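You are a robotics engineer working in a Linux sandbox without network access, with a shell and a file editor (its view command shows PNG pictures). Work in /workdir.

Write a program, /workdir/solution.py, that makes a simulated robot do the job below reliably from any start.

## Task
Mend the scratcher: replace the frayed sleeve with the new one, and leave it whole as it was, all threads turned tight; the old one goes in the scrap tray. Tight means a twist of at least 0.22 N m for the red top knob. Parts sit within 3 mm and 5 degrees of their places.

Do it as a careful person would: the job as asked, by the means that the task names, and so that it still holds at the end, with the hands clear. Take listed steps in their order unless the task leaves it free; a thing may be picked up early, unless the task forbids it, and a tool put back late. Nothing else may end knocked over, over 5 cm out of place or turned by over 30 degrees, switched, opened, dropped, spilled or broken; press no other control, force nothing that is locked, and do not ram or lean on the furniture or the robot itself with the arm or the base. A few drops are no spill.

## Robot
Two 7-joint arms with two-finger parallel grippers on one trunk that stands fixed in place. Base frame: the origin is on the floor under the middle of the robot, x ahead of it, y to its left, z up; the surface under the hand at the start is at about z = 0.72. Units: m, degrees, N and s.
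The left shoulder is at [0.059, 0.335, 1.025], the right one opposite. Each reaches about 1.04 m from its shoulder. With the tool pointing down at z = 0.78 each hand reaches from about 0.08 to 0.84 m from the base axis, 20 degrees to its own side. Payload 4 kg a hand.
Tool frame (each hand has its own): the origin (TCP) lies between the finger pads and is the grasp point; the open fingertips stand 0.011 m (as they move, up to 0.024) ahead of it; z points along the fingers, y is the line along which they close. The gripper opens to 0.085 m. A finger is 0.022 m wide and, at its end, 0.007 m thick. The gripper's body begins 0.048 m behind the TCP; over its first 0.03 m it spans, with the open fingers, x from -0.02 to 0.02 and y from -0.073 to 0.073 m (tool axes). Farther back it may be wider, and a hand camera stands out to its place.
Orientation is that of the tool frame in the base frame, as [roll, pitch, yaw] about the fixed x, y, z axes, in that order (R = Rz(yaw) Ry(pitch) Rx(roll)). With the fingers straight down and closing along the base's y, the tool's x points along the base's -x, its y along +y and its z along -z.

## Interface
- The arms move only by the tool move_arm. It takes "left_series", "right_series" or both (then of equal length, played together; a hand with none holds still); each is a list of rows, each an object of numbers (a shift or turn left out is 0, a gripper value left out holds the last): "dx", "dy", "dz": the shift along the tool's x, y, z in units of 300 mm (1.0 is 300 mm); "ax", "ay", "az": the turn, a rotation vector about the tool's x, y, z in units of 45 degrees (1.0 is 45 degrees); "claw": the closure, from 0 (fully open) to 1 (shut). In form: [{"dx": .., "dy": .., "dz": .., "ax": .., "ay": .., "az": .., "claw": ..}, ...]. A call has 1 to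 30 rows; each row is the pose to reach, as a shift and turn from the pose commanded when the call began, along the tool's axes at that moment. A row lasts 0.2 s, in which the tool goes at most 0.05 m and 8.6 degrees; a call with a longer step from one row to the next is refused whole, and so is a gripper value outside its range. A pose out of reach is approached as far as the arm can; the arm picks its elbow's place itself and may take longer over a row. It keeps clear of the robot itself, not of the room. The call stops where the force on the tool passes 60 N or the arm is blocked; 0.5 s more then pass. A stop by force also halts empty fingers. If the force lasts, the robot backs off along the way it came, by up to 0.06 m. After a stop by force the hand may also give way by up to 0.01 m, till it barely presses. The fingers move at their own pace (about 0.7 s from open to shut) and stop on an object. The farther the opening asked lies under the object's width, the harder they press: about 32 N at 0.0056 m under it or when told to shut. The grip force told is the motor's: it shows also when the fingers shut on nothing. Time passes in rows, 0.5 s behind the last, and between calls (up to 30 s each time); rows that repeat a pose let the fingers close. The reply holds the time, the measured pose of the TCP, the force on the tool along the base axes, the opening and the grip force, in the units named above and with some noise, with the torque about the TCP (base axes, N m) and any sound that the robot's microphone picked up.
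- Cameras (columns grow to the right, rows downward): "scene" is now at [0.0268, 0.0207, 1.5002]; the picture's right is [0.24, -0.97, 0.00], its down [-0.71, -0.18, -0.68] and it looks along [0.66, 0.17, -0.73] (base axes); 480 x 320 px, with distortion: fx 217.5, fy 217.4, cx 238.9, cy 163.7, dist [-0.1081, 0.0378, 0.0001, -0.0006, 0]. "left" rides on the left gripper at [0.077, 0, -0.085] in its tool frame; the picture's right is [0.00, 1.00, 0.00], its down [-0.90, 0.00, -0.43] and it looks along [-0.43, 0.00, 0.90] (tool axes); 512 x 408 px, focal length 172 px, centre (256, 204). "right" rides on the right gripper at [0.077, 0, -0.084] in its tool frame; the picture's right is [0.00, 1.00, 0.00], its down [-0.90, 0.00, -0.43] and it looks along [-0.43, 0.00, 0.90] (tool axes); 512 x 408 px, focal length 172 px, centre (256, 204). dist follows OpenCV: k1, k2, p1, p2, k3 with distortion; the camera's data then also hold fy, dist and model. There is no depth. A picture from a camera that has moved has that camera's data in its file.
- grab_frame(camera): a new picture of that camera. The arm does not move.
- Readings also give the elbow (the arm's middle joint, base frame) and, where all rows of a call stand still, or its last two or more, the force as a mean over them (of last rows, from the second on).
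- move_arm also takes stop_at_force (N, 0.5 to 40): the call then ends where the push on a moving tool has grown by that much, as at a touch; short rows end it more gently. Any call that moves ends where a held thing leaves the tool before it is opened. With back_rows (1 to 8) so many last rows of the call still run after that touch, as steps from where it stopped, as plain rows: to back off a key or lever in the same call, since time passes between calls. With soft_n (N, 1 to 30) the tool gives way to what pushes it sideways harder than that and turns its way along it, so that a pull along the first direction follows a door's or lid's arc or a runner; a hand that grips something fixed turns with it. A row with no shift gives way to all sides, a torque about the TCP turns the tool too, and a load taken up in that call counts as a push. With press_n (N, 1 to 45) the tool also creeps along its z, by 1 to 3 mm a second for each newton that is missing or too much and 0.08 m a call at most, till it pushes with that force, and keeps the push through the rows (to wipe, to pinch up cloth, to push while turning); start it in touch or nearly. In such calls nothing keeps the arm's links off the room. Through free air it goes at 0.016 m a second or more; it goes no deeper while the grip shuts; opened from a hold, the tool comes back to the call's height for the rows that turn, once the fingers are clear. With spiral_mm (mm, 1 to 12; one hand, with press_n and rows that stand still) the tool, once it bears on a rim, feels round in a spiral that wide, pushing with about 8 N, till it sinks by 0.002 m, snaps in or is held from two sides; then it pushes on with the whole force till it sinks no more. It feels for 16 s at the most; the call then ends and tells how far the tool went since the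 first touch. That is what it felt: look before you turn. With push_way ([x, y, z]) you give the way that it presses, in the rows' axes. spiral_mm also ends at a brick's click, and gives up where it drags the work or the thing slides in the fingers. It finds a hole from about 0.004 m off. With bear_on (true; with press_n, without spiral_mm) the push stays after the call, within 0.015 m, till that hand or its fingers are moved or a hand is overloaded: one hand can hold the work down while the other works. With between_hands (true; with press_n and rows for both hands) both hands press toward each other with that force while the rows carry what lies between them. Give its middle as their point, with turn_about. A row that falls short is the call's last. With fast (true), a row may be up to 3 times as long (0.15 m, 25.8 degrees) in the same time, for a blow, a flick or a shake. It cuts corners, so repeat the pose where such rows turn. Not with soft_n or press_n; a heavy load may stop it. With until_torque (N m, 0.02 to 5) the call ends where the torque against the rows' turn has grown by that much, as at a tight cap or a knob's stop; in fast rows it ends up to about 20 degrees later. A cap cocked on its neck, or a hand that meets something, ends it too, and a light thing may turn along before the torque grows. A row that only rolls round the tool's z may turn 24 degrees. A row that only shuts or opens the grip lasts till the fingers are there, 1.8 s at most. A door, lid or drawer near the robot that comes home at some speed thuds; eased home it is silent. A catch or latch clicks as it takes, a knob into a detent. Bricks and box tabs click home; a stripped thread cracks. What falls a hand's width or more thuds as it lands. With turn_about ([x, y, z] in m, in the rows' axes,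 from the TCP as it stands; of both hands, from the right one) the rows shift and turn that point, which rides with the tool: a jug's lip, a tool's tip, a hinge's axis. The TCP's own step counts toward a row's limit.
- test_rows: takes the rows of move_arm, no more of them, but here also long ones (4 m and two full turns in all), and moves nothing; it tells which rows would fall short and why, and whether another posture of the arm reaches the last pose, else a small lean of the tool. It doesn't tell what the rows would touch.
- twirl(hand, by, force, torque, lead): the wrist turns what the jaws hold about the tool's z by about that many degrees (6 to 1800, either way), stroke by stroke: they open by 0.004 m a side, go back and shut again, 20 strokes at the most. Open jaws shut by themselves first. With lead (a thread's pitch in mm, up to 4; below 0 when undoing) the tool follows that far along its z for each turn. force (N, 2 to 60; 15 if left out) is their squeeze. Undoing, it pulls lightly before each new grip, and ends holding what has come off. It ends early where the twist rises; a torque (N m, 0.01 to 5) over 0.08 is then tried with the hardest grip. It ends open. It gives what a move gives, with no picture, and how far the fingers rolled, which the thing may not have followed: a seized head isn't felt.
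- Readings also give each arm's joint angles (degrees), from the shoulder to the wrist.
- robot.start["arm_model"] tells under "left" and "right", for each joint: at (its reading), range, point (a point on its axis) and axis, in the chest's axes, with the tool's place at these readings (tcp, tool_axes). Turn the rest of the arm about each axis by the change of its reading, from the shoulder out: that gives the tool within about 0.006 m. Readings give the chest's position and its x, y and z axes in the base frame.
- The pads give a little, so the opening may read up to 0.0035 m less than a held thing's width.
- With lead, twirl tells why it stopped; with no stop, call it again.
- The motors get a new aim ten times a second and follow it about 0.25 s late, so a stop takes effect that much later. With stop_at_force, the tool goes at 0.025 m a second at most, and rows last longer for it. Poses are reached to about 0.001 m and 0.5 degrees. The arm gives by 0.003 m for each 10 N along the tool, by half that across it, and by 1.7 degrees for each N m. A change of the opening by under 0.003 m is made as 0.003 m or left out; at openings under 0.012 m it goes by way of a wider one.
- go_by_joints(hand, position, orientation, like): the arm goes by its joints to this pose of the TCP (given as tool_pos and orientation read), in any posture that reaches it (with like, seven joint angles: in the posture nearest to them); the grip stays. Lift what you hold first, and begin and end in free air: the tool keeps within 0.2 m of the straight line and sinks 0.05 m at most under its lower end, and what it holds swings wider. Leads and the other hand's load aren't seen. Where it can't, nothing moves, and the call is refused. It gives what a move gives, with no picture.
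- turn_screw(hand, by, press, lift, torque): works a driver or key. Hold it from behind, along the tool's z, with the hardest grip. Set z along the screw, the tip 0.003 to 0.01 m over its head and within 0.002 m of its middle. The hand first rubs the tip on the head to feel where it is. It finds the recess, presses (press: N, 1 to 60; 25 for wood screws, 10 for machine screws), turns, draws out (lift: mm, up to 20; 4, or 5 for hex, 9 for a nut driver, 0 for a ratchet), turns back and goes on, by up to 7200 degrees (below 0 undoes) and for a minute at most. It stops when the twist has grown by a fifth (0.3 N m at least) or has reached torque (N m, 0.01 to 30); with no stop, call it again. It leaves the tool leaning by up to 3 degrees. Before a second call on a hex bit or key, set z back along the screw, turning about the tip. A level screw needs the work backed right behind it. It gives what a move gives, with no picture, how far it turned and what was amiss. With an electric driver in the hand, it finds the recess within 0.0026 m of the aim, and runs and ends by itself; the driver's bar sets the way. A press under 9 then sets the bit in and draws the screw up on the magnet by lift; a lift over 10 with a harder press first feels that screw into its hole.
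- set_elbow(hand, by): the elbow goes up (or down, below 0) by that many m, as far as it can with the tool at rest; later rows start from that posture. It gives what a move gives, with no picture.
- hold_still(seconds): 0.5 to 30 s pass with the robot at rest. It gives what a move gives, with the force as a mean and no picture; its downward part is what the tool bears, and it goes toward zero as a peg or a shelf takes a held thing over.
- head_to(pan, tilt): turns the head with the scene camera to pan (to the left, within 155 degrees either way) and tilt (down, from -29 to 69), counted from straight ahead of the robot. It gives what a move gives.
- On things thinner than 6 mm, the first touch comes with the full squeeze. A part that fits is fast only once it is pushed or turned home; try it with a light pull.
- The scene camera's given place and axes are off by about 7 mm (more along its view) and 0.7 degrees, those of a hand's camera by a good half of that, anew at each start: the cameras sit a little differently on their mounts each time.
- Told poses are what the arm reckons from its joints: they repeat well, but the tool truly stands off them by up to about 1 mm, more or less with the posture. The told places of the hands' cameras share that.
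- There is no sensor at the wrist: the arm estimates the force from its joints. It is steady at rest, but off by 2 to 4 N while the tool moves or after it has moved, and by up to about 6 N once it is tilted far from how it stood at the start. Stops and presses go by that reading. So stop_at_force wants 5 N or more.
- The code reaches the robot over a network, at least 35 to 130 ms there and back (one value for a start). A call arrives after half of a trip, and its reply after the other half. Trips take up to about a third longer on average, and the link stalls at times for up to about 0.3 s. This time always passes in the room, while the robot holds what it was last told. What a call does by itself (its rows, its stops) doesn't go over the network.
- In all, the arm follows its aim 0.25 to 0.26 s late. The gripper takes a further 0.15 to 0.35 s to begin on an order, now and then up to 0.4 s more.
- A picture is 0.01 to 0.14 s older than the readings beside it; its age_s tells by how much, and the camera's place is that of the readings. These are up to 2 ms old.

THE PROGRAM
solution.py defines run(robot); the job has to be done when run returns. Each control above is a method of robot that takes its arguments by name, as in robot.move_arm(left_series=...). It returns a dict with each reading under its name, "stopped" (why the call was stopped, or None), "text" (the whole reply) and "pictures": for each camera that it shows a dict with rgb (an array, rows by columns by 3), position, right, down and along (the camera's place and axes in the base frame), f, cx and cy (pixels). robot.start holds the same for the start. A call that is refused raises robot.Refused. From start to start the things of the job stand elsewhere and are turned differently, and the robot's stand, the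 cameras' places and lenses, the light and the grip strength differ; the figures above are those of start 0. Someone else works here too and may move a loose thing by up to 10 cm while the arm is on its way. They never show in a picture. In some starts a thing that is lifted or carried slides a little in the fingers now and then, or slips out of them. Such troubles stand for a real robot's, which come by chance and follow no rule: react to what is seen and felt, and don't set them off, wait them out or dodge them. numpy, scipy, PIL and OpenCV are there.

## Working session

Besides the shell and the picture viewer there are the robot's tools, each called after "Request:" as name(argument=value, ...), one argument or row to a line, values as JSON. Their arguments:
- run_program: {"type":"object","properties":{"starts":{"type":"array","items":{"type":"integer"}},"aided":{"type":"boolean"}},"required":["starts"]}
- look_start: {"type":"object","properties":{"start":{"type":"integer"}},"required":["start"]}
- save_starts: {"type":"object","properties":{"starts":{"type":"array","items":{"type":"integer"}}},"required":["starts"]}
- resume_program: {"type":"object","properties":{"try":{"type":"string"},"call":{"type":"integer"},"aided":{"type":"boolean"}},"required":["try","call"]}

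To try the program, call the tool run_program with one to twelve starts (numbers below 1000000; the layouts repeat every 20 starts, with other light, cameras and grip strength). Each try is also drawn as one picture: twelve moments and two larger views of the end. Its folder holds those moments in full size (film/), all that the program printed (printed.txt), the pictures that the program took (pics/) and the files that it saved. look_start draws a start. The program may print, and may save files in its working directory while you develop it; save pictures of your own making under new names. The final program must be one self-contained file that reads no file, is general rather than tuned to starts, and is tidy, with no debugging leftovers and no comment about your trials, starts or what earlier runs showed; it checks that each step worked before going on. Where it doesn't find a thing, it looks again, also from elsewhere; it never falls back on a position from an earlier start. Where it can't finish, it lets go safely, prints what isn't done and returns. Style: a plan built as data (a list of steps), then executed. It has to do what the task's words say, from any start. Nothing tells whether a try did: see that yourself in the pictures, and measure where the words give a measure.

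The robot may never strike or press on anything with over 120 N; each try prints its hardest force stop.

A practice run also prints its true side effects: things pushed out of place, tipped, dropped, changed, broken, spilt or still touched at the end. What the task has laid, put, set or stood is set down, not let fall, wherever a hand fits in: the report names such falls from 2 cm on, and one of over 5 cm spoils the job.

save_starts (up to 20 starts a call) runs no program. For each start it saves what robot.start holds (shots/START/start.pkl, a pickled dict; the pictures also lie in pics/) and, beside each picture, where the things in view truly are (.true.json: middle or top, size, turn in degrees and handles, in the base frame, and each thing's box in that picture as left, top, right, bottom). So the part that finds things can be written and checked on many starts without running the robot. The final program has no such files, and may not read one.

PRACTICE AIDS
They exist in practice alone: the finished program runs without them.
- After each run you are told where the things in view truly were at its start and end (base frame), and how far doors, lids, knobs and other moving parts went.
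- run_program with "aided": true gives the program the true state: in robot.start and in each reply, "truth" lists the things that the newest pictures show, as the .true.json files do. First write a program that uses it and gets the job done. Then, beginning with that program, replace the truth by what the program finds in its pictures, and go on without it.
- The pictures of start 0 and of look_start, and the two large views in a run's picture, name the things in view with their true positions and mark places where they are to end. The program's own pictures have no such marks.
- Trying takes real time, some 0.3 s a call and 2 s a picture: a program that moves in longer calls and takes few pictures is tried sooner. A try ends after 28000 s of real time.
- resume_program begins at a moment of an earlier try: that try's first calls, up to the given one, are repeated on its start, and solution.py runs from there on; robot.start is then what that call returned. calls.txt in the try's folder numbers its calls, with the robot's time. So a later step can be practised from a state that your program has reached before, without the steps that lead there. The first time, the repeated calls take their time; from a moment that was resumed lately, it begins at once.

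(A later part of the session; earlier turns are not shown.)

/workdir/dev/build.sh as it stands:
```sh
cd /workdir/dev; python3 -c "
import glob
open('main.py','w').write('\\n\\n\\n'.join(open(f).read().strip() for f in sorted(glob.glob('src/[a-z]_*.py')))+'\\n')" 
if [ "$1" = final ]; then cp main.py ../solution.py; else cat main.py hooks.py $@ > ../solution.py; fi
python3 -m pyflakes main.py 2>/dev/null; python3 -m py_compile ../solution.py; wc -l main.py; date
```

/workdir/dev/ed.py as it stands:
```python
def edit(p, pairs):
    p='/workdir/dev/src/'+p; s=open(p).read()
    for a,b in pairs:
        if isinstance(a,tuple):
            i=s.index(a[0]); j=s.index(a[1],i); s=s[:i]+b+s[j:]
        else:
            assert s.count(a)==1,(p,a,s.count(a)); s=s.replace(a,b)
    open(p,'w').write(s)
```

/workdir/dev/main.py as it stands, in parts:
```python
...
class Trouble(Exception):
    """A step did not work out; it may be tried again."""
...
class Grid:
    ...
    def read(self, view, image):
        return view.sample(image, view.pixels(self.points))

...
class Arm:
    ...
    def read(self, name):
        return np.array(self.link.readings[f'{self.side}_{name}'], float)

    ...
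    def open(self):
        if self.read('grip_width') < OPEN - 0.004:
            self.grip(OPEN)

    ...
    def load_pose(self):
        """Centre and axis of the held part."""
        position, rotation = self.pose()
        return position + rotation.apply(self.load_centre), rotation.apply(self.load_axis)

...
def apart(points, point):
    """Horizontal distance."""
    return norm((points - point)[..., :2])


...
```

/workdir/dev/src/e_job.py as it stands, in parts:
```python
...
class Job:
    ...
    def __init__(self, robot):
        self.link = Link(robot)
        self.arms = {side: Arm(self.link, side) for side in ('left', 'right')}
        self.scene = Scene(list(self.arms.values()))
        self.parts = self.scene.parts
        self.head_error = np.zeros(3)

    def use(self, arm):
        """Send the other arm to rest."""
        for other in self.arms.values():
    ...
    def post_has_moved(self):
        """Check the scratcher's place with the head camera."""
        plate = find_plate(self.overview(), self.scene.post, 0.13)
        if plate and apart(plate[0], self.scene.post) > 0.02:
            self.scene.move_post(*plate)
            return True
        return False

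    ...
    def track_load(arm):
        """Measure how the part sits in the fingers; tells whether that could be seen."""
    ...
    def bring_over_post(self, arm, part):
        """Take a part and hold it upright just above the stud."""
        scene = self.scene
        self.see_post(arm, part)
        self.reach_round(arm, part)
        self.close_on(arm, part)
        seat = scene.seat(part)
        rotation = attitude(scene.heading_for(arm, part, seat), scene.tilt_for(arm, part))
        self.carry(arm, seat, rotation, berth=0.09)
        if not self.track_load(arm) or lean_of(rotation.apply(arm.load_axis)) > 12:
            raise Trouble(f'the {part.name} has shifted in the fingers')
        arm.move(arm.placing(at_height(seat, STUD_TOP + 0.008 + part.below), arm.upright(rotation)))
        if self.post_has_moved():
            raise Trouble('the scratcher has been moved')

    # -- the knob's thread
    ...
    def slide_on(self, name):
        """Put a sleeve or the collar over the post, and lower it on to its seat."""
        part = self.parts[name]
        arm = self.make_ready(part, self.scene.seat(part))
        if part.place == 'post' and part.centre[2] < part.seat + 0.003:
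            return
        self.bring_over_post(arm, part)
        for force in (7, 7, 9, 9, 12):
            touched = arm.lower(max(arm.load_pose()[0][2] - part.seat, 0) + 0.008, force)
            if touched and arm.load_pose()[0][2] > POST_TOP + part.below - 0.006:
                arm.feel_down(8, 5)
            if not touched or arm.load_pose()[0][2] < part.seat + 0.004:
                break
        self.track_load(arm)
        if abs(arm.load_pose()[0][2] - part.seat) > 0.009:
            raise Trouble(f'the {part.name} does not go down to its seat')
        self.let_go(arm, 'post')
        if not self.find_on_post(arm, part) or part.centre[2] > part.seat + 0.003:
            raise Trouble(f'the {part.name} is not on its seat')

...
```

```bash
cd /workdir; cat dev/src/a_head.py dev/src/c_arm.py
```

```text
"""Mend the scratcher: swap its frayed sleeve for the new one and screw the knob tight again.

The head camera maps the table; the hand cameras, calibrated on the red knob, measure each
part just before it is taken and again in the fingers. PLAN, at the end, lists the steps.
Lengths are in metres and angles in degrees, in the robot's base frame.
"""
from dataclasses import dataclass, field
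from itertools import combinations

import cv2
import numpy as np
from scipy.optimize import least_squares
from scipy.spatial.transform import Rotation

UP = np.array([0.0, 0.0, 1.0])

# Sizes and heights of the things of the job.
TABLE = 0.72
PLATE_HALF, PLATE_TOP = 0.11, TABLE + 0.022
POST_TOP, STUD_TOP = TABLE + 0.192, TABLE + 0.204
POST_RADIUS, STUD_RADIUS, BORE, BEVEL = 0.008, 0.004, 0.0085, 0.0023
FLAT_RADIUS = 0.0187
TRAY_HALF, TRAY_FLOOR, TRAY_RIM = (0.075, 0.065), TABLE + 0.004, TABLE + 0.035
CLUTTER_TOP = TABLE + 0.27
PITCH, MOUTH = 0.00125, TABLE + 0.215  # the knob's thread, and the height of its centre where that begins
TIGHT = 0.22  # N m


@dataclass(eq=False)
class Part:
    """A loose part of the scratcher. The knob's centre is that of its ball."""
    name: str
    colour: str
    radius: float
    below: float  # from the centre to the underside
    above: float  # from the centre to the top
    seat: float  # height of the centre on the post
    place: str = 'post'  # 'post', 'table', 'hand', 'tray' or 'unknown'
    centre: np.ndarray = None
    axis: np.ndarray = field(default_factory=UP.copy)

    @property
    def is_ball(self):
        return self.colour == 'red'

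    @property
    def is_thin(self):
        return self.above < 0.01

    @property
    def stands(self):
        return self.axis[2] > 0.98

    @property
    def opening(self):
        """How wide the fingers must be to get round the part where there is little room."""
        return 2 * self.radius + 0.016

    def depth(self, axis):
        """How far the part reaches below its centre when its axis points this way."""
        lean = np.radians(lean_of(axis))
        if self.is_ball:
            return self.radius if lean > 0.7 else self.below * np.cos(lean) + FLAT_RADIUS * np.sin(lean)
        return self.below * abs(np.cos(lean)) + self.radius * np.sin(lean)


@dataclass
class Sighting:
    centre: np.ndarray
    axis: np.ndarray
    score: float


def best_of(sightings):
    return max(filter(None, sightings), key=lambda sighting: sighting.score, default=None)


def make_parts():
    return {
        'knob': Part('red knob', 'red', 0.024, 0.015, 0.024, POST_TOP + 0.015),
        'blue': Part('blue sleeve', 'blue', 0.028, 0.039, 0.039, PLATE_TOP + 0.131),
        'collar': Part('wooden collar', 'wood', 0.0297, 0.007, 0.007, PLATE_TOP + 0.085),
        'frayed': Part('frayed sleeve', 'brown', 0.028, 0.039, 0.039, PLATE_TOP + 0.039),
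        'new': Part('new sleeve', 'beige', 0.028, 0.039, 0.039, PLATE_TOP + 0.039, 'unknown'),
    }


class Trouble(Exception):
    """A step did not work out; it may be tried again."""


class Lost(Trouble):
    """A part is gone from the table; there is no use in trying again."""


# ---------------------------------------------------------------- geometry

def norm(vectors):
    return np.linalg.norm(vectors, axis=-1)


def unit(vectors):
    return vectors / np.maximum(norm(vectors), 1e-12)[..., None]


def at_height(point, z):
    return np.array([point[0], point[1], z])


def level(heading):
    """The horizontal unit vector with this heading (or one for each of several)."""
    angle = np.radians(heading)
    return np.stack([np.cos(angle), np.sin(angle), np.zeros_like(angle)], axis=-1)


def heading_of(vector):
    return np.degrees(np.arctan2(vector[1], vector[0]))


def wrap(angle):
    return (angle + 180) % 360 - 180


def lean_of(axis):
    return np.degrees(np.arccos(np.clip(axis[2], -1, 1)))


def turn_between(start, end):
    """The shortest rotation that takes one unit vector to another."""
    about = np.cross(start, end) + [1e-9, 0, 0]
    return Rotation.from_rotvec(unit(about) * np.arctan2(norm(about), start @ end))


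def attitude(heading, tilt, roll=0.0):
    """The tool pointing down, tilted towards the heading; with no roll its camera is on top."""
    angles = np.stack(np.broadcast_arrays(heading, 180 - tilt, 180 + roll), axis=-1)
    return Rotation.from_euler('ZYZ', angles, degrees=True)


def facing(rotation):
    """The heading of an attitude."""
    return heading_of(rotation.apply([0, 1.0, 0])) + 90


# ---------------------------------------------------------------- the arms

OPEN = 0.085
WRIST = 0.31  # from the TCP back to the wrist
REACH = np.array([0.305, 0.723])  # how near to the shoulder and how far from it the wrist can be
HIGH = STUD_TOP + 0.07  # a TCP this high clears the whole scratcher
TRANSIT = CLUTTER_TOP + 0.03  # and this high, everything on the table
GUARD = 12.0  # N: ends a move that should meet nothing
SIDE_TILT = 65.0  # sleeves are held from the side, so that the post can pass through them
SLANT = 35.0  # the tilt at which the knob is held where the arm cannot get straight above it
HARD_PINCH, LIGHT_PINCH, LOOSE_PINCH = 0.039, 0.0445, 0.064  # openings asked round the knob
REST_JOINTS = [-20, 6, 14, 100, -28, 72, 87]

CAMERA = np.array([0.077, 0.0, -0.085])  # in tool axes

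# The open hand and the wrist as spheres in tool axes: x, y, z, radius.
HAND = np.array([[x, y * side, z, r] for side in (-1, 1) for x, y, z, r in (
    (0.006, 0.045, 0.012, 0.007), (-0.006, 0.045, 0.012, 0.007), (0, 0.049, -0.008, 0.013),
    (0, 0.053, -0.035, 0.02), (0, 0.053, -0.065, 0.022))]
    + [[0, 0, -0.09, 0.042], [0.077, 0, -0.095, 0.028]]
    + [[0, 0, z, 0.05] for z in np.arange(-0.14, -0.35, -0.04)])


def narrowed(opening):
    """The spheres of the hand with its fingers partly closed."""
    spheres = HAND.copy()
    spheres[:, 1] -= np.sign(HAND[:, 1]) * (HAND[:, 2] > -0.02) * (OPEN - opening) / 2
    return spheres


class Link:
    """The robot's controls, keeping the newest readings."""

    def __init__(self, robot):
        self.robot = robot
        self.readings = dict(robot.start)

    def call(self, control, **arguments):
        try:
            reply = getattr(self.robot, control)(**arguments)
        except self.robot.Refused as refusal:
            raise Trouble(f'{control} was refused: {refusal}') from refusal
        self.readings.update(reply)
        return reply

    def look(self, camera, mount=np.zeros(7)):
        return View(self.call('grab_frame', camera=camera)['pictures'][camera], mount)


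class Arm:
    """One arm with its hand, its camera and the part that it holds."""

    def __init__(self, link, side):
        self.link, self.side = link, side
        self.sign = 1 if side == 'left' else -1
        self.shoulder = np.array([0.06, 0.335 * self.sign, 1.025])
        self.mount = np.zeros(7)
        self.resting = False
        self.missed = []  # poses that turned out to be blocked or out of reach
        self.load = None
        self.load_centre, self.load_axis = np.zeros(3), -UP  # in tool axes
        self.aim = self.pose()  # rows count from the commanded pose, which is kept here

    def read(self, name):
        return np.array(self.link.readings[f'{self.side}_{name}'], float)

    def pose(self):
        return self.read('tool_pos'), Rotation.from_euler('xyz', self.read('orientation'), degrees=True)

    def look(self):
        return self.link.look(self.side, self.mount)

    def distance(self, point):
        return norm((point - self.shoulder)[:2])

    def reaches(self, position, rotation):
        for spot, turn in self.missed:
            if norm(position - spot) < 0.04 and (rotation * turn.inv()).magnitude() < 0.2:
                return False
        return REACH[0] < norm(position - rotation.apply(UP * WRIST) - self.shoulder) < REACH[1]

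    def reachable(self, position, rotation):
        """The pose, shifted horizontally by as much as it takes to come within reach."""
        wrist = position - rotation.apply(UP * WRIST) - self.shoulder
        limits = np.sqrt(np.maximum((REACH + [0.001, -0.001]) ** 2 - wrist[2] ** 2, 0))
        return position + unit(at_height(wrist, 0)) * (np.clip(norm(wrist[:2]), *limits) - norm(wrist[:2])), rotation

    def heading(self, point, swing):
        """The heading at a point that is swung inwards by so much from straight out."""
        return heading_of(point - self.shoulder) - self.sign * swing

    def swing(self, position, rotation):
        return wrap(self.sign * (self.heading(position, 0) - facing(rotation)))

    @staticmethod
    def swings(swing, tilt):
        """Whether the wrist can take up this swing with the tool so tilted."""
        least, most = (-140, 160) if tilt < 10 else (-70, 115) if tilt <= 45 else (10, 115)
        return least <= swing <= most

    def easy_swing(self, point):
        return np.interp(self.distance(point), [0.36, 0.5, 0.6, 0.7, 0.8, 0.9], [85, 55, 45, 40, 35, 25])

    def between(self, start, end, pace):
        """Poses along a straight line, turning the way that keeps the wrist from winding up."""
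        yaw = wrap(self.heading(end[0], 0) - self.heading(start[0], 0))
        yaw -= self.sign * (self.swing(*end) - self.swing(*start))
        rest = (start[1].inv() * Rotation.from_euler('z', -yaw, degrees=True) * end[1]).as_rotvec()
        count = int(max(norm(end[0] - start[0]) / pace, (abs(yaw) + np.degrees(norm(rest))) / 8)) + 1
        return [(start[0] + share * (end[0] - start[0]),
                 Rotation.from_euler('z', share * yaw, degrees=True) * start[1] * Rotation.from_rotvec(share * rest))
                for share in np.arange(1, count + 1) / count]

    @staticmethod
    def row(shift=(0, 0, 0), turn=(0, 0, 0)):
        return dict(zip(('dx', 'dy', 'dz', 'ax', 'ay', 'az'),
                        [float(s) / 0.3 for s in shift] + [float(t) / 45 for t in turn]))

    def play(self, rows, end, **options):
        """Run rows that lead to the pose `end`; tells why they stopped, if they did."""
        self.resting = False
        stopped = self.link.call('move_arm', **{f'{self.side}_series': rows}, **options)['stopped']
        position, rotation = self.pose()
        miss, twist = position - end[0], (rotation * end[1].inv()).as_rotvec()
        if stopped or 'press_n' in options or norm(miss) > 0.004 or norm(twist) > 0.03:
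            self.aim = position, rotation
        else:
            share = 0.25 if norm(self.read('contact_force')) < 6 else 0.0
            self.aim = end[0] + share * miss, Rotation.from_rotvec(share * twist) * end[1]
        part = self.load
        if part and self.read('grip_width') < 2 * part.radius - 0.0068:
            part.place, part.centre, self.load = 'unknown', self.load_pose()[0], None
            raise Trouble(f'the {part.name} slipped out of the {self.side} hand')
        return stopped

    def try_move(self, *poses, pace=0.04, slack=0.008, **options):
        """Go through the poses in straight lines; tells why it stopped short, if it did."""
        path = []
        for start, end in zip((self.aim,) + poses, poses):
            path += self.between(start, end, pace)
        path[:-1] = [self.reachable(*pose) for pose in path[:-1]]
        while path:
            position, rotation = self.aim
            turns = [(rotation.inv() * pose[1]).as_rotvec(degrees=True) for pose in path[:30]]
            count = next((i for i, turn in enumerate(turns) if norm(turn) > 160), len(turns))
            rows = [self.row(rotation.inv().apply(pose[0] - position), turn)
                    for pose, turn in zip(path[:count], turns)]
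            stopped = self.play(rows, path[count - 1], **options)
            if stopped:
                return stopped
            if norm(self.aim[0] - path[count - 1][0]) > (0.02 if path[count:] else slack):
                self.missed.append(path[count - 1])
                return 'the pose is out of reach'
            path = path[count:]
        return None

    def move(self, *poses, **options):
        stopped = self.try_move(*poses, **options)
        if stopped:
            raise Trouble(f'the {self.side} arm did not get there: {stopped}')

    def creep(self, *poses):
        """A slow move among the things, which a light touch ends."""
        self.move(*poses, pace=0.01, stop_at_force=GUARD)

    def shifted(self, shift):
        return self.aim[0] + shift, self.aim[1]

    def lower(self, depth, force=6.0):
        """Go down by at most `depth`; tells whether something was touched."""
        return bool(self.try_move(self.shifted(-UP * depth), pace=0.005, stop_at_force=force))

    def travel(self, position, rotation, **options):
        """Go to a pose above the things, by way of a safe height."""
        here, held = self.aim
        lifted = [self.reachable(at_height(spot, max(spot[2], TRANSIT)), turn)
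                  for spot, turn in ((here, held), (position, rotation))]
        self.move(*lifted * bool(norm((position - here)[:2]) > 0.03), (position, rotation), **options)

    def grip(self, width):
        self.play([{'claw': 1 - width / OPEN}], self.aim)
        return float(self.read('grip_width'))

    def open(self):
        if self.read('grip_width') < OPEN - 0.004:
            self.grip(OPEN)

    def rest(self):
        """Go to a pose and posture in which the arm neither hides the table nor hinders the other."""
        if self.resting:
            return
        position, rotation = np.array([0.45, 0.42 * self.sign, 1.08]), attitude(-45 * self.sign, 25)
        if self.aim[0][2] < HIGH + 0.05:
            self.travel(position, rotation)
        if abs(self.read('joint angles') - REST_JOINTS).max() > 30:
            self.link.call('go_by_joints', hand=self.side, position=position.tolist(), like=REST_JOINTS,
                           orientation=rotation.as_euler('xyz', degrees=True).tolist())
            self.aim = self.pose()
        if norm(self.aim[0] - position) > 0.005:
            self.move((position, rotation))
        self.resting = True

    def note_load(self, part, centre, axis):
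        position, rotation = self.pose()
        self.load, part.place = part, 'hand'
        self.load_centre, self.load_axis = rotation.inv().apply(centre - position), rotation.inv().apply(axis)

    def load_pose(self):
        """Centre and axis of the held part."""
        position, rotation = self.pose()
        return position + rotation.apply(self.load_centre), rotation.apply(self.load_axis)

    def placing(self, centre, rotation):
        """The pose with this rotation that brings the held part's centre to a place."""
        return centre - rotation.apply(self.load_centre), rotation

    def upright(self, rotation):
        """The nearest rotation in which the held part stands upright."""
        return turn_between(rotation.apply(self.load_axis), UP) * rotation

    def feel_down(self, force, width_mm):
        """Press the held part down and let it feel round for the post."""
        way = self.aim[1].inv().apply(-UP).tolist()
        self.play([self.row()] * 3, self.aim, press_n=force, spiral_mm=width_mm, push_way=way)

    def room_to_turn(self, centre, sense):
        """How far the hand can turn about the vertical through `centre` (+1: anticlockwise)."""
        position, rotation = self.aim
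        limit = 160 if lean_of(rotation.apply(-UP)) < 5 else 75
        most = limit + sense * self.sign * self.swing(position, rotation)
        for angle in range(0, int(most), 2):
            turn = Rotation.from_euler('z', sense * (angle + 2), degrees=True)
            if not self.reaches(centre + turn.apply(position - centre), turn * rotation):
                return angle
        return max(most, 0)

    def revolve(self, centre, angle, rise=0.0, **options):
        """Turn about the vertical through `centre`, anticlockwise from above, while rising."""
        position, rotation = self.aim
        way = rotation.inv().apply(UP)
        if lean_of(-way) < 5:
            step, way, centre = 24.0, -UP, position
        else:
            step = 8.0
            options['turn_about'] = rotation.inv().apply(centre - position).tolist()
        count = int(abs(angle) / step) + 1
        rows = [self.row(way * rise * i / count, way * angle * i / count) for i in range(1, count + 1)]
        turn = Rotation.from_rotvec(rotation.apply(way) * angle, degrees=True)
        return self.play(rows, (centre + turn.apply(position - centre) + UP * rise, turn * rotation), **options)
```

```bash
cd /workdir; cp -r dev/src dev/src_v4; cat > /tmp/e1.py <<'EOF'
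exec(open('dev/ed.py').read())
edit('e_job.py', [
("""        self.head_error = np.zeros(3)

    def use""", """        self.head_error = np.zeros(3)
        self.doubted = np.zeros(3)  # where the head camera last contradicted a hand camera

    def use"""),
("""        if self.post_has_moved():
            raise Trouble('the scratcher has been moved')
""", """        if apart(seat, self.doubted) > 0.005 and self.post_has_moved():
            self.doubted = seat
            raise Trouble('the scratcher seems to have been moved')
"""),
("""            if not touched or arm.load_pose()[0][2] < part.seat + 0.004:
                break
        self.track_load(arm)
""", """            if arm.load_pose()[0][2] < part.seat + (0.004 if touched else -0.012):
                break
        self.track_load(arm)
"""),
])
EOF
python3 /tmp/e1.py; grep -n "def apart" -A4 dev/src/*.py; sh dev/build.sh; cat dev/hooks.py
```

```text
dev/src/d_scene.py:9:def apart(points, point):
dev/src/d_scene.py-10-    """Horizontal distance."""
dev/src/d_scene.py-11-    return norm((points - point)[..., :2])
dev/src/d_scene.py-12-
dev/src/d_scene.py-13-
1806 main.py
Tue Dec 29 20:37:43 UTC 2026


# ================= development hooks =================
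import traceback as _tb, pickle as _pk, sys as _sys, builtins as _bi, time as _time
_S = {'n': 0, 'truth': {}, 'link': None, 'calls': 0, 'rel': None}
_NAMES = {'red knob': 'red top knob'}
_log = open('log.txt', 'w', buffering=1)
def _say(*a):
    t = _S['link'].readings.get('time', 0) if _S['link'] else 0
    _bi.print(f"[{_S['calls']} {t:.0f}s]", *a, file=_log)
def print(*a):
    _say('##', *a)
    if a and str(a[0]).startswith(('  ', 'Not', 'The')): _bi.print(f"[{_S['calls']}]", *a)
def _true(part):
    t = _S['truth'].get(_NAMES.get(part.name, part.name))
    if t is None or 'centre' not in t: return None
    c = np.array(t['centre'])
    return c - UP * 0.0045 * np.cos(np.radians(t['tilt'])) if part.is_ball else c
def _mm(v): return '(' + ' '.join(f'{x*1e3:.1f}' for x in v) + ')'
_call = Link.call
def _call2(self, control, **kw):
    _S['link'] = self; _S['calls'] += 1
    r = _call(self, control, **kw)
    if r.get('truth'): _S['truth'] = {t['name']: t for t in r['truth']}
    if control == 'grab_frame':
        job = _S.get('job'); cam = kw['camera']
        _pk.dump(dict(pictures=r['pictures'], truth=r.get('truth', []), who=[f.name for f in _tb.extract_stack()[-12:]],
                      mount=job.arms[cam].mount if job and cam != 'scene' else np.zeros(7),
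                      readings={k: v for k, v in self.readings.items() if k.startswith(('left_', 'right_'))},
                      post=job.scene.post if job else None, parts={k: (p.place, p.centre, p.axis) for k, p in job.parts.items()} if job else None), open(f"p{_S['calls']:04d}.pkl", 'wb'))
    elif control == 'move_arm' and 'quiet' in _S:
        _S['quiet'].append(r[('left' if 'left_series' in kw else 'right') + '_ft_torque'][2])
    elif control == 'move_arm':
        h = 'left' if 'left_series' in kw else 'right'; job = _S.get('job'); arm = job.arms[h]; ex = ''
        if arm.load and _true(arm.load) is not None:
            t = _S['truth'][_NAMES.get(arm.load.name, arm.load.name)]
            ex = f" load err {_mm(arm.load_pose()[0] - _true(arm.load))} tilt {t['tilt']} est {lean_of(arm.load_pose()[1]):.1f}"
        heard = [l for l in r['text'].split('\n') if 'heard' in l or 'since the first' in l]
        _say(' mv', next(n for n in (_sys._getframe(i).f_code.co_name for i in range(2, 12)) if n not in ('try_move', 'move', 'creep', 'play', 'call', '_call2', '<genexpr>')), h[0], len(kw[h + '_series']), r[h + '_tool_pos'], 'F', r[h + '_contact_force'], 'Tz', r[h + '_ft_torque'][2], 'w', r[h + '_grip_width'], r[h + '_grasp_force'],
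             'J', [round(x) for x in r[h + '_joint angles']], 'ez', round(r[h + '_elbow'][2], 2), (r['stopped'] or '')[:90], *heard, ex)
    return r
Link.call = _call2
_init = Job.__init__
def _init2(self, robot):
    _S['job'] = self; _init(self, robot)
Job.__init__ = _init2
def _wrap_part(name):
    f = globals()[name]
    def g(view, part, *a, **k):
        r = f(view, part, *a, **k); t = _true(part); T = _S['truth'].get(_NAMES.get(part.name, part.name), {})
        if _sys._getframe(1).f_code.co_name != '<listcomp>' and _sys._getframe(1).f_code.co_name != 'knob_pose' or name != 'find_ball':
            _say(' see', name, part.name, 'NONE' if not r else f"{_mm(r.centre - t) if t is not None else np.round(r.centre, 4)} {r.score:.2f} lean {lean_of(r.axis):.0f}/{T.get('tilt')} h {heading_of(r.axis):.0f}")
        return r
    globals()[name] = g
for _n in ('find_standing', 'find_ball', 'find_lying', 'knob_pose'): _wrap_part(_n)
_fp = find_plate
def find_plate(view, *a):
    r = _fp(view, *a); t = _S['truth'].get('scratcher base')
    _say(' see plate', 'head' if 'dist' in view.picture else 'hand', 'NONE' if not r else f"{_mm((r[0] - t['centre'])[:2]) if t else np.round(r[0], 4)} " + ' '.join(f'{x:.2f}' for x in r[2:]))
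    return r
_cal = fit_mount
def fit_mount(*a):
    r = _cal(*a); t = _true(_S['job'].parts['knob'])
    _say(' see calib', len(a[0]), _mm(r[0][:3]), np.round(np.degrees(r[0][3:6]), 2), round(r[0][6], 3), _mm(r[1] - t) if t is not None else r[1], _mm([r[2]]))
    return r
_tl = Job.track_load
def _tl2(arm):
    b = arm.load_pose(); ok = _tl(arm); c, ax = arm.load_pose(); t = _true(arm.load)
    _say(' see load', arm.load.name, ok, 'change', _mm(c - b[0]), 'err', _mm(c - t) if t is not None else np.round(c, 4), f'lean {lean_of(ax):.1f}', 'true', _S['truth'].get(_NAMES.get(arm.load.name, arm.load.name), {}).get('tilt'))
    return ok
Job.track_load = staticmethod(_tl2)
_fst = find_stud
def find_stud(view, near):
    r = _fst(view, near); t = _S['truth'].get('scratcher base')
    _say(' see stud', 'NONE' if not r else f"{_mm((r.centre - t['centre'])[:2]) if t else np.round(r.centre, 4)} {r.score:.2f}")
    return r
_tg = Job.tighten
def _tg2(self, arm, knob):
    _S['quiet'] = []; r = _tg(self, arm, knob); q = _S.pop('quiet')
    _say(' twist', r, ' '.join(f'{x:.2f}' for x in q)); return r
Job.tighten = _tg2
_fs = Scene.free_spot
def _fs2(self, arm, *a):
    t0 = _time.process_time(); r = _fs(self, arm, *a); _say(' spot', arm.load.name, arm.side, np.round(r, 2), f'{_time.process_time() - t0:.1f}s'); return r
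Scene.free_spot = _fs2
_wr = Scene.ways_to_right
def _wr2(self, arm, part):
    t0 = _time.process_time(); w = list(_wr(self, arm, part))
    if w:
        c, off, rot, ax = min(w, key=lambda x: x[0])
        _say(' ways', part.name, arm.side, len(w), f'cost {c:.2f}', _mm(off), f'tilt {lean_of(rot.apply(-UP)):.0f} swing {arm.swing(part.centre + off, rot):.0f} room {self.room([(part.centre + off, rot)], part, narrowed(part.opening)):.3f} lean {lean_of(ax):.0f} at', np.round(part.centre, 3), f'{_time.process_time() - t0:.1f}s')
    else: _say(' ways', part.name, arm.side, 0)
    return w
Scene.ways_to_right = _wr2
```

Request:
run_program(
  starts=[153,101,200,201,202,203,204,205,206,207,208,209],
)

```text
start 153: the program ran to its end; ended at 662 s after 370 calls; force stops 0; side effects: none; picture: runs/046_start153/film.png
truly, at the start (base frame, m): scratcher base middle [0.419, -0.061, 0.822], turned -87.0 degrees; new sleeve middle [0.459, -0.343, 0.759], turned -14.0 degrees; wooden collar middle [0.419, -0.061, 0.827], turned -87.0 degrees; blue sleeve middle [0.419, -0.061, 0.873], turned -87.0 degrees; red top knob middle [0.419, -0.061, 0.932], turned -87.0 degrees; frayed sleeve middle [0.419, -0.061, 0.781], turned -87.0 degrees; claw scrap top [0.49, 0.36, 0.724], turned -90.0 degrees
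truly, at the end (base frame, m): scratcher base middle [0.419, -0.064, 0.822], turned -87.0 degrees; new sleeve middle [0.42, -0.064, 0.781], turned 26.0 degrees; wooden collar middle [0.42, -0.064, 0.827], turned -120.0 degrees; blue sleeve middle [0.42, -0.064, 0.873], turned -43.0 degrees; red top knob middle [0.419, -0.064, 0.932], turned -55.0 degrees; frayed sleeve middle [0.485, 0.365, 0.763], turned -53.0 degrees; claw scrap top [0.49, 0.36, 0.724], turned -90.0 degrees; scrap tray middle [0.49, 0.36, 0.737], turned -90.0 degrees; leaflet middle [0.702, 0.293, 0.853], turned -83.0 degrees
[370] The scratcher is mended.

start 101: the program ran to its end; ended at 633 s after 323 calls; force stops 0; side effects: none; picture: runs/046_start101/film.png
truly, at the start (base frame, m): scratcher base middle [0.586, -0.154, 0.822], turned -93.0 degrees; new sleeve middle [0.77, -0.335, 0.759], turned -7.0 degrees; wooden collar middle [0.586, -0.154, 0.827], turned -93.0 degrees; blue sleeve middle [0.586, -0.154, 0.873], turned -93.0 degrees; red top knob middle [0.586, -0.154, 0.932], turned -93.0 degrees; frayed sleeve middle [0.586, -0.154, 0.781], turned -93.0 degrees; claw scrap top [0.59, 0.31, 0.724], turned -90.0 degrees
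truly, at the end (base frame, m): scratcher base middle [0.586, -0.154, 0.822], turned -94.0 degrees; new sleeve middle [0.586, -0.154, 0.781], turned 22.0 degrees; wooden collar middle [0.586, -0.155, 0.827], turned -95.0 degrees; blue sleeve middle [0.586, -0.155, 0.873], turned -95.0 degrees; red top knob middle [0.586, -0.154, 0.932], turned -154.0 degrees; frayed sleeve middle [0.58, 0.316, 0.763], turned -67.0 degrees; claw scrap top [0.59, 0.31, 0.724], turned -90.0 degrees; scrap tray middle [0.59, 0.31, 0.737], turned -90.0 degrees
[323] The scratcher is mended.

start 200: the program ran to its end; ended at 642 s after 316 calls; force stops 0; side effects: none; picture: runs/046_start200/film.png
truly, at the start (base frame, m): scratcher base middle [0.654, 0.107, 0.822], turned -96.0 degrees; new sleeve middle [0.711, -0.093, 0.759], turned 14.0 degrees; wooden collar middle [0.654, 0.107, 0.827], turned -96.0 degrees; blue sleeve middle [0.654, 0.107, 0.873], turned -96.0 degrees; red top knob middle [0.654, 0.107, 0.932], turned -96.0 degrees; frayed sleeve middle [0.654, 0.107, 0.781], turned -96.0 degrees; claw scrap top [0.64, 0.46, 0.724], turned -90.0 degrees
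truly, at the end (base frame, m): scratcher base middle [0.654, 0.107, 0.822], turned -96.0 degrees; new sleeve middle [0.654, 0.106, 0.781], turned 28.0 degrees; wooden collar middle [0.654, 0.107, 0.827], turned -98.0 degrees; blue sleeve middle [0.654, 0.107, 0.873], turned -98.0 degrees; red top knob middle [0.654, 0.107, 0.932], turned -137.0 degrees; frayed sleeve middle [0.64, 0.46, 0.763], turned -66.0 degrees; claw scrap top [0.64, 0.46, 0.724], turned -90.0 degrees; scrap tray middle [0.64, 0.46, 0.737], turned -90.0 degrees
[316] The scratcher is mended.

start 201: the program ran to its end; ended at 645 s after 350 calls; force stops 0; side effects: none; picture: runs/046_start201/film.png
truly, at the start (base frame, m): scratcher base middle [0.586, -0.154, 0.822], turned -93.0 degrees; new sleeve middle [0.77, -0.335, 0.759], turned -7.0 degrees; wooden collar middle [0.586, -0.154, 0.827], turned -93.0 degrees; blue sleeve middle [0.586, -0.154, 0.873], turned -93.0 degrees; red top knob middle [0.586, -0.154, 0.932], turned -93.0 degrees; frayed sleeve middle [0.586, -0.154, 0.781], turned -93.0 degrees; claw scrap top [0.59, 0.31, 0.724], turned -90.0 degrees
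truly, at the end (base frame, m): scratcher base middle [0.586, -0.154, 0.822], turned -94.0 degrees; new sleeve middle [0.586, -0.153, 0.781], turned 23.0 degrees; wooden collar middle [0.586, -0.154, 0.827], turned -96.0 degrees; blue sleeve middle [0.586, -0.154, 0.873], turned -95.0 degrees; red top knob middle [0.586, -0.154, 0.932], turned -88.0 degrees; frayed sleeve middle [0.596, 0.313, 0.763], turned -67.0 degrees; claw scrap top [0.59, 0.31, 0.724], turned -90.0 degrees; scrap tray middle [0.59, 0.31, 0.737], turned -90.0 degrees
[350] The scratcher is mended.

start 202: the program ran to its end; ended at 630 s after 330 calls; force stops 0; side effects: none; picture: runs/046_start202/film.png
truly, at the start (base frame, m): scratcher base middle [0.594, -0.038, 0.822], turned -147.0 degrees; new sleeve middle [0.764, -0.548, 0.759], turned -162.0 degrees; wooden collar middle [0.594, -0.038, 0.827], turned -147.0 degrees; blue sleeve middle [0.594, -0.038, 0.873], turned -147.0 degrees; red top knob middle [0.594, -0.038, 0.932], turned -147.0 degrees; frayed sleeve middle [0.594, -0.038, 0.781], turned -147.0 degrees; claw scrap top [0.69, 0.31, 0.724], turned -90.0 degrees
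truly, at the end (base frame, m): scratcher base middle [0.593, -0.038, 0.822], turned -148.0 degrees; new sleeve middle [0.594, -0.038, 0.781], turned -109.0 degrees; wooden collar middle [0.593, -0.038, 0.827], turned -149.0 degrees; blue sleeve middle [0.593, -0.038, 0.873], turned -148.0 degrees; red top knob middle [0.593, -0.038, 0.932], turned -86.0 degrees; frayed sleeve middle [0.689, 0.316, 0.763], turned -116.0 degrees; claw scrap top [0.69, 0.31, 0.724], turned -90.0 degrees; scrap tray middle [0.69, 0.31, 0.737], turned -90.0 degrees
[330] The scratcher is mended.

start 203: the program ran to its end; ended at 657 s after 337 calls; force stops 0; side effects: none; picture: runs/046_start203/film.png
truly, at the start (base frame, m): scratcher base middle [0.552, -0.104, 0.822], turned -76.0 degrees; new sleeve middle [0.8, -0.128, 0.759], turned 134.0 degrees; wooden collar middle [0.552, -0.104, 0.827], turned -76.0 degrees; blue sleeve middle [0.552, -0.104, 0.873], turned -76.0 degrees; red top knob middle [0.552, -0.104, 0.932], turned -76.0 degrees; frayed sleeve middle [0.552, -0.104, 0.781], turned -76.0 degrees; claw scrap top [0.64, 0.36, 0.724], turned -90.0 degrees
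truly, at the end (base frame, m): scratcher base middle [0.551, -0.104, 0.822], turned -76.0 degrees; new sleeve middle [0.551, -0.105, 0.781], turned 157.0 degrees; wooden collar middle [0.551, -0.104, 0.827], turned -61.0 degrees; blue sleeve middle [0.552, -0.105, 0.873], turned -77.0 degrees; red top knob middle [0.551, -0.104, 0.932], turned -69.0 degrees; frayed sleeve middle [0.631, 0.364, 0.763], turned -35.0 degrees; claw scrap top [0.64, 0.36, 0.724], turned -90.0 degrees; scrap tray middle [0.64, 0.36, 0.737], turned -90.0 degrees
[337] The scratcher is mended.

start 204: the program ran to its end; ended at 671 s after 334 calls; force stops 0; side effects: none; picture: runs/046_start204/film.png
truly, at the start (base frame, m): scratcher base middle [0.535, -0.084, 0.822], turned -69.0 degrees; new sleeve middle [0.682, -0.448, 0.759], turned -54.0 degrees; wooden collar middle [0.535, -0.084, 0.827], turned -69.0 degrees; blue sleeve middle [0.535, -0.084, 0.873], turned -69.0 degrees; red top knob middle [0.535, -0.084, 0.932], turned -69.0 degrees; frayed sleeve middle [0.535, -0.084, 0.781], turned -69.0 degrees; claw scrap top [0.64, 0.36, 0.724], turned -90.0 degrees
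truly, at the end (base frame, m): scratcher base middle [0.535, -0.082, 0.822], turned -70.0 degrees; new sleeve middle [0.535, -0.083, 0.781], turned -9.0 degrees; wooden collar middle [0.535, -0.082, 0.827], turned -60.0 degrees; blue sleeve middle [0.536, -0.082, 0.873], turned -70.0 degrees; red top knob middle [0.535, -0.082, 0.932], turned -64.0 degrees; frayed sleeve middle [0.641, 0.36, 0.763], turned -28.0 degrees; claw scrap top [0.64, 0.36, 0.724], turned -90.0 degrees; scrap tray middle [0.64, 0.36, 0.737], turned -90.0 degrees
[334] The scratcher is mended.

start 205: the program ran to its end; ended at 658 s after 329 calls; force stops 0; side effects: none; picture: runs/046_start205/film.png
truly, at the start (base frame, m): scratcher base middle [0.647, -0.076, 0.822], turned -145.0 degrees; new sleeve middle [0.52, -0.327, 0.759], turned 1.0 degrees; wooden collar middle [0.647, -0.076, 0.827], turned -145.0 degrees; blue sleeve middle [0.647, -0.076, 0.873], turned -145.0 degrees; red top knob middle [0.647, -0.076, 0.932], turned -145.0 degrees; frayed sleeve middle [0.647, -0.076, 0.781], turned -145.0 degrees; claw scrap top [0.69, 0.41, 0.724], turned -90.0 degrees
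truly, at the end (base frame, m): scratcher base middle [0.647, -0.077, 0.822], turned -145.0 degrees; new sleeve middle [0.648, -0.077, 0.781], turned 2.0 degrees; wooden collar middle [0.647, -0.076, 0.827], turned -146.0 degrees; blue sleeve middle [0.647, -0.077, 0.873], turned -137.0 degrees; red top knob middle [0.647, -0.077, 0.932], turned -155.0 degrees; frayed sleeve middle [0.681, 0.41, 0.763], turned -111.0 degrees; claw scrap top [0.69, 0.41, 0.724], turned -90.0 degrees; scrap tray middle [0.69, 0.41, 0.737], turned -90.0 degrees
[329] The scratcher is mended.

start 206: the program ran to its end; ended at 684 s after 344 calls; force stops 0; side effects: none; picture: runs/046_start206/film.png
truly, at the start (base frame, m): scratcher base middle [0.555, -0.111, 0.822], turned -101.0 degrees; new sleeve middle [0.757, 0.017, 0.759], turned 32.0 degrees; wooden collar middle [0.555, -0.111, 0.827], turned -101.0 degrees; blue sleeve middle [0.555, -0.111, 0.873], turned -101.0 degrees; red top knob middle [0.555, -0.111, 0.932], turned -101.0 degrees; frayed sleeve middle [0.555, -0.111, 0.781], turned -101.0 degrees; claw scrap top [0.69, 0.41, 0.724], turned -90.0 degrees
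truly, at the end (base frame, m): scratcher base middle [0.554, -0.118, 0.822], turned -103.0 degrees; new sleeve middle [0.554, -0.117, 0.781], turned 6.0 degrees; wooden collar middle [0.555, -0.118, 0.827], turned -95.0 degrees; blue sleeve middle [0.554, -0.118, 0.873], turned -99.0 degrees; red top knob middle [0.554, -0.118, 0.932], turned -80.0 degrees; frayed sleeve middle [0.7, 0.419, 0.763], turned -50.0 degrees; claw scrap top [0.69, 0.41, 0.724], turned -90.0 degrees; scrap tray middle [0.69, 0.41, 0.737], turned -90.0 degrees
[344] The scratcher is mended.

start 207: the program ran to its end; ended at 646 s after 322 calls; force stops 0; side effects: none; picture: runs/046_start207/film.png
truly, at the start (base frame, m): scratcher base middle [0.482, 0.044, 0.822], turned -50.0 degrees; new sleeve middle [0.718, -0.238, 0.759], turned 133.0 degrees; wooden collar middle [0.482, 0.044, 0.827], turned -50.0 degrees; blue sleeve middle [0.482, 0.044, 0.873], turned -50.0 degrees; red top knob middle [0.482, 0.044, 0.932], turned -50.0 degrees; frayed sleeve middle [0.482, 0.044, 0.781], turned -50.0 degrees; claw scrap top [0.59, 0.41, 0.724], turned -90.0 degrees
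truly, at the end (base frame, m): scratcher base middle [0.48, 0.045, 0.822], turned -53.0 degrees; new sleeve middle [0.479, 0.046, 0.781], turned 170.0 degrees; wooden collar middle [0.48, 0.045, 0.827], turned -67.0 degrees; blue sleeve middle [0.48, 0.046, 0.873], turned -52.0 degrees; red top knob middle [0.48, 0.045, 0.932], turned -102.0 degrees; frayed sleeve middle [0.592, 0.41, 0.763], turned -5.0 degrees; claw scrap top [0.59, 0.41, 0.724], turned -90.0 degrees; scrap tray middle [0.59, 0.41, 0.737], turned -90.0 degrees
[322] The scratcher is mended.

start 208: the program ran to its end; ended at 642 s after 321 calls; force stops 0; side effects: none; picture: runs/046_start208/film.png
truly, at the start (base frame, m): scratcher base middle [0.487, -0.046, 0.822], turned -134.0 degrees; new sleeve middle [0.44, -0.286, 0.759], turned -7.0 degrees; wooden collar middle [0.487, -0.046, 0.827], turned -134.0 degrees; blue sleeve middle [0.487, -0.046, 0.873], turned -134.0 degrees; red top knob middle [0.487, -0.046, 0.932], turned -134.0 degrees; frayed sleeve middle [0.487, -0.046, 0.781], turned -134.0 degrees; claw scrap top [0.54, 0.36, 0.724], turned -90.0 degrees
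truly, at the end (base frame, m): scratcher base middle [0.488, -0.047, 0.822], turned -135.0 degrees; new sleeve middle [0.488, -0.048, 0.781], turned -9.0 degrees; wooden collar middle [0.488, -0.047, 0.827], turned -136.0 degrees; blue sleeve middle [0.487, -0.048, 0.873], turned -135.0 degrees; red top knob middle [0.488, -0.047, 0.932], turned -123.0 degrees; frayed sleeve middle [0.55, 0.358, 0.763], turned -98.0 degrees; claw scrap top [0.54, 0.36, 0.724], turned -90.0 degrees; scrap tray middle [0.54, 0.36, 0.737], turned -90.0 degrees; leaflet middle [0.747, 0.346, 0.853], turned -84.0 degrees
[321] The scratcher is mended.

start 209: the program ran to its end; ended at 663 s after 339 calls; force stops 0; side effects: none; picture: runs/046_start209/film.png
truly, at the start (base frame, m): scratcher base middle [0.596, 0.137, 0.822], turned -55.0 degrees; new sleeve middle [0.628, -0.206, 0.759], turned 15.0 degrees; wooden collar middle [0.596, 0.137, 0.827], turned -55.0 degrees; blue sleeve middle [0.596, 0.137, 0.873], turned -55.0 degrees; red top knob middle [0.596, 0.137, 0.932], turned -55.0 degrees; frayed sleeve middle [0.596, 0.137, 0.781], turned -55.0 degrees; claw scrap top [0.64, 0.41, 0.724], turned -90.0 degrees
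truly, at the end (base frame, m): scratcher base middle [0.596, 0.137, 0.822], turned -55.0 degrees; new sleeve middle [0.596, 0.137, 0.781], turned 36.0 degrees; wooden collar middle [0.597, 0.138, 0.827], turned -54.0 degrees; blue sleeve middle [0.596, 0.138, 0.873], turned -54.0 degrees; red top knob middle [0.596, 0.137, 0.932], turned -94.0 degrees; frayed sleeve middle [0.638, 0.41, 0.763], turned -25.0 degrees; claw scrap top [0.64, 0.41, 0.724], turned -90.0 degrees; scrap tray middle [0.64, 0.41, 0.737], turned -90.0 degrees
[187]   the wooden collar slipped out of the left hand
[339] The scratcher is mended.
```

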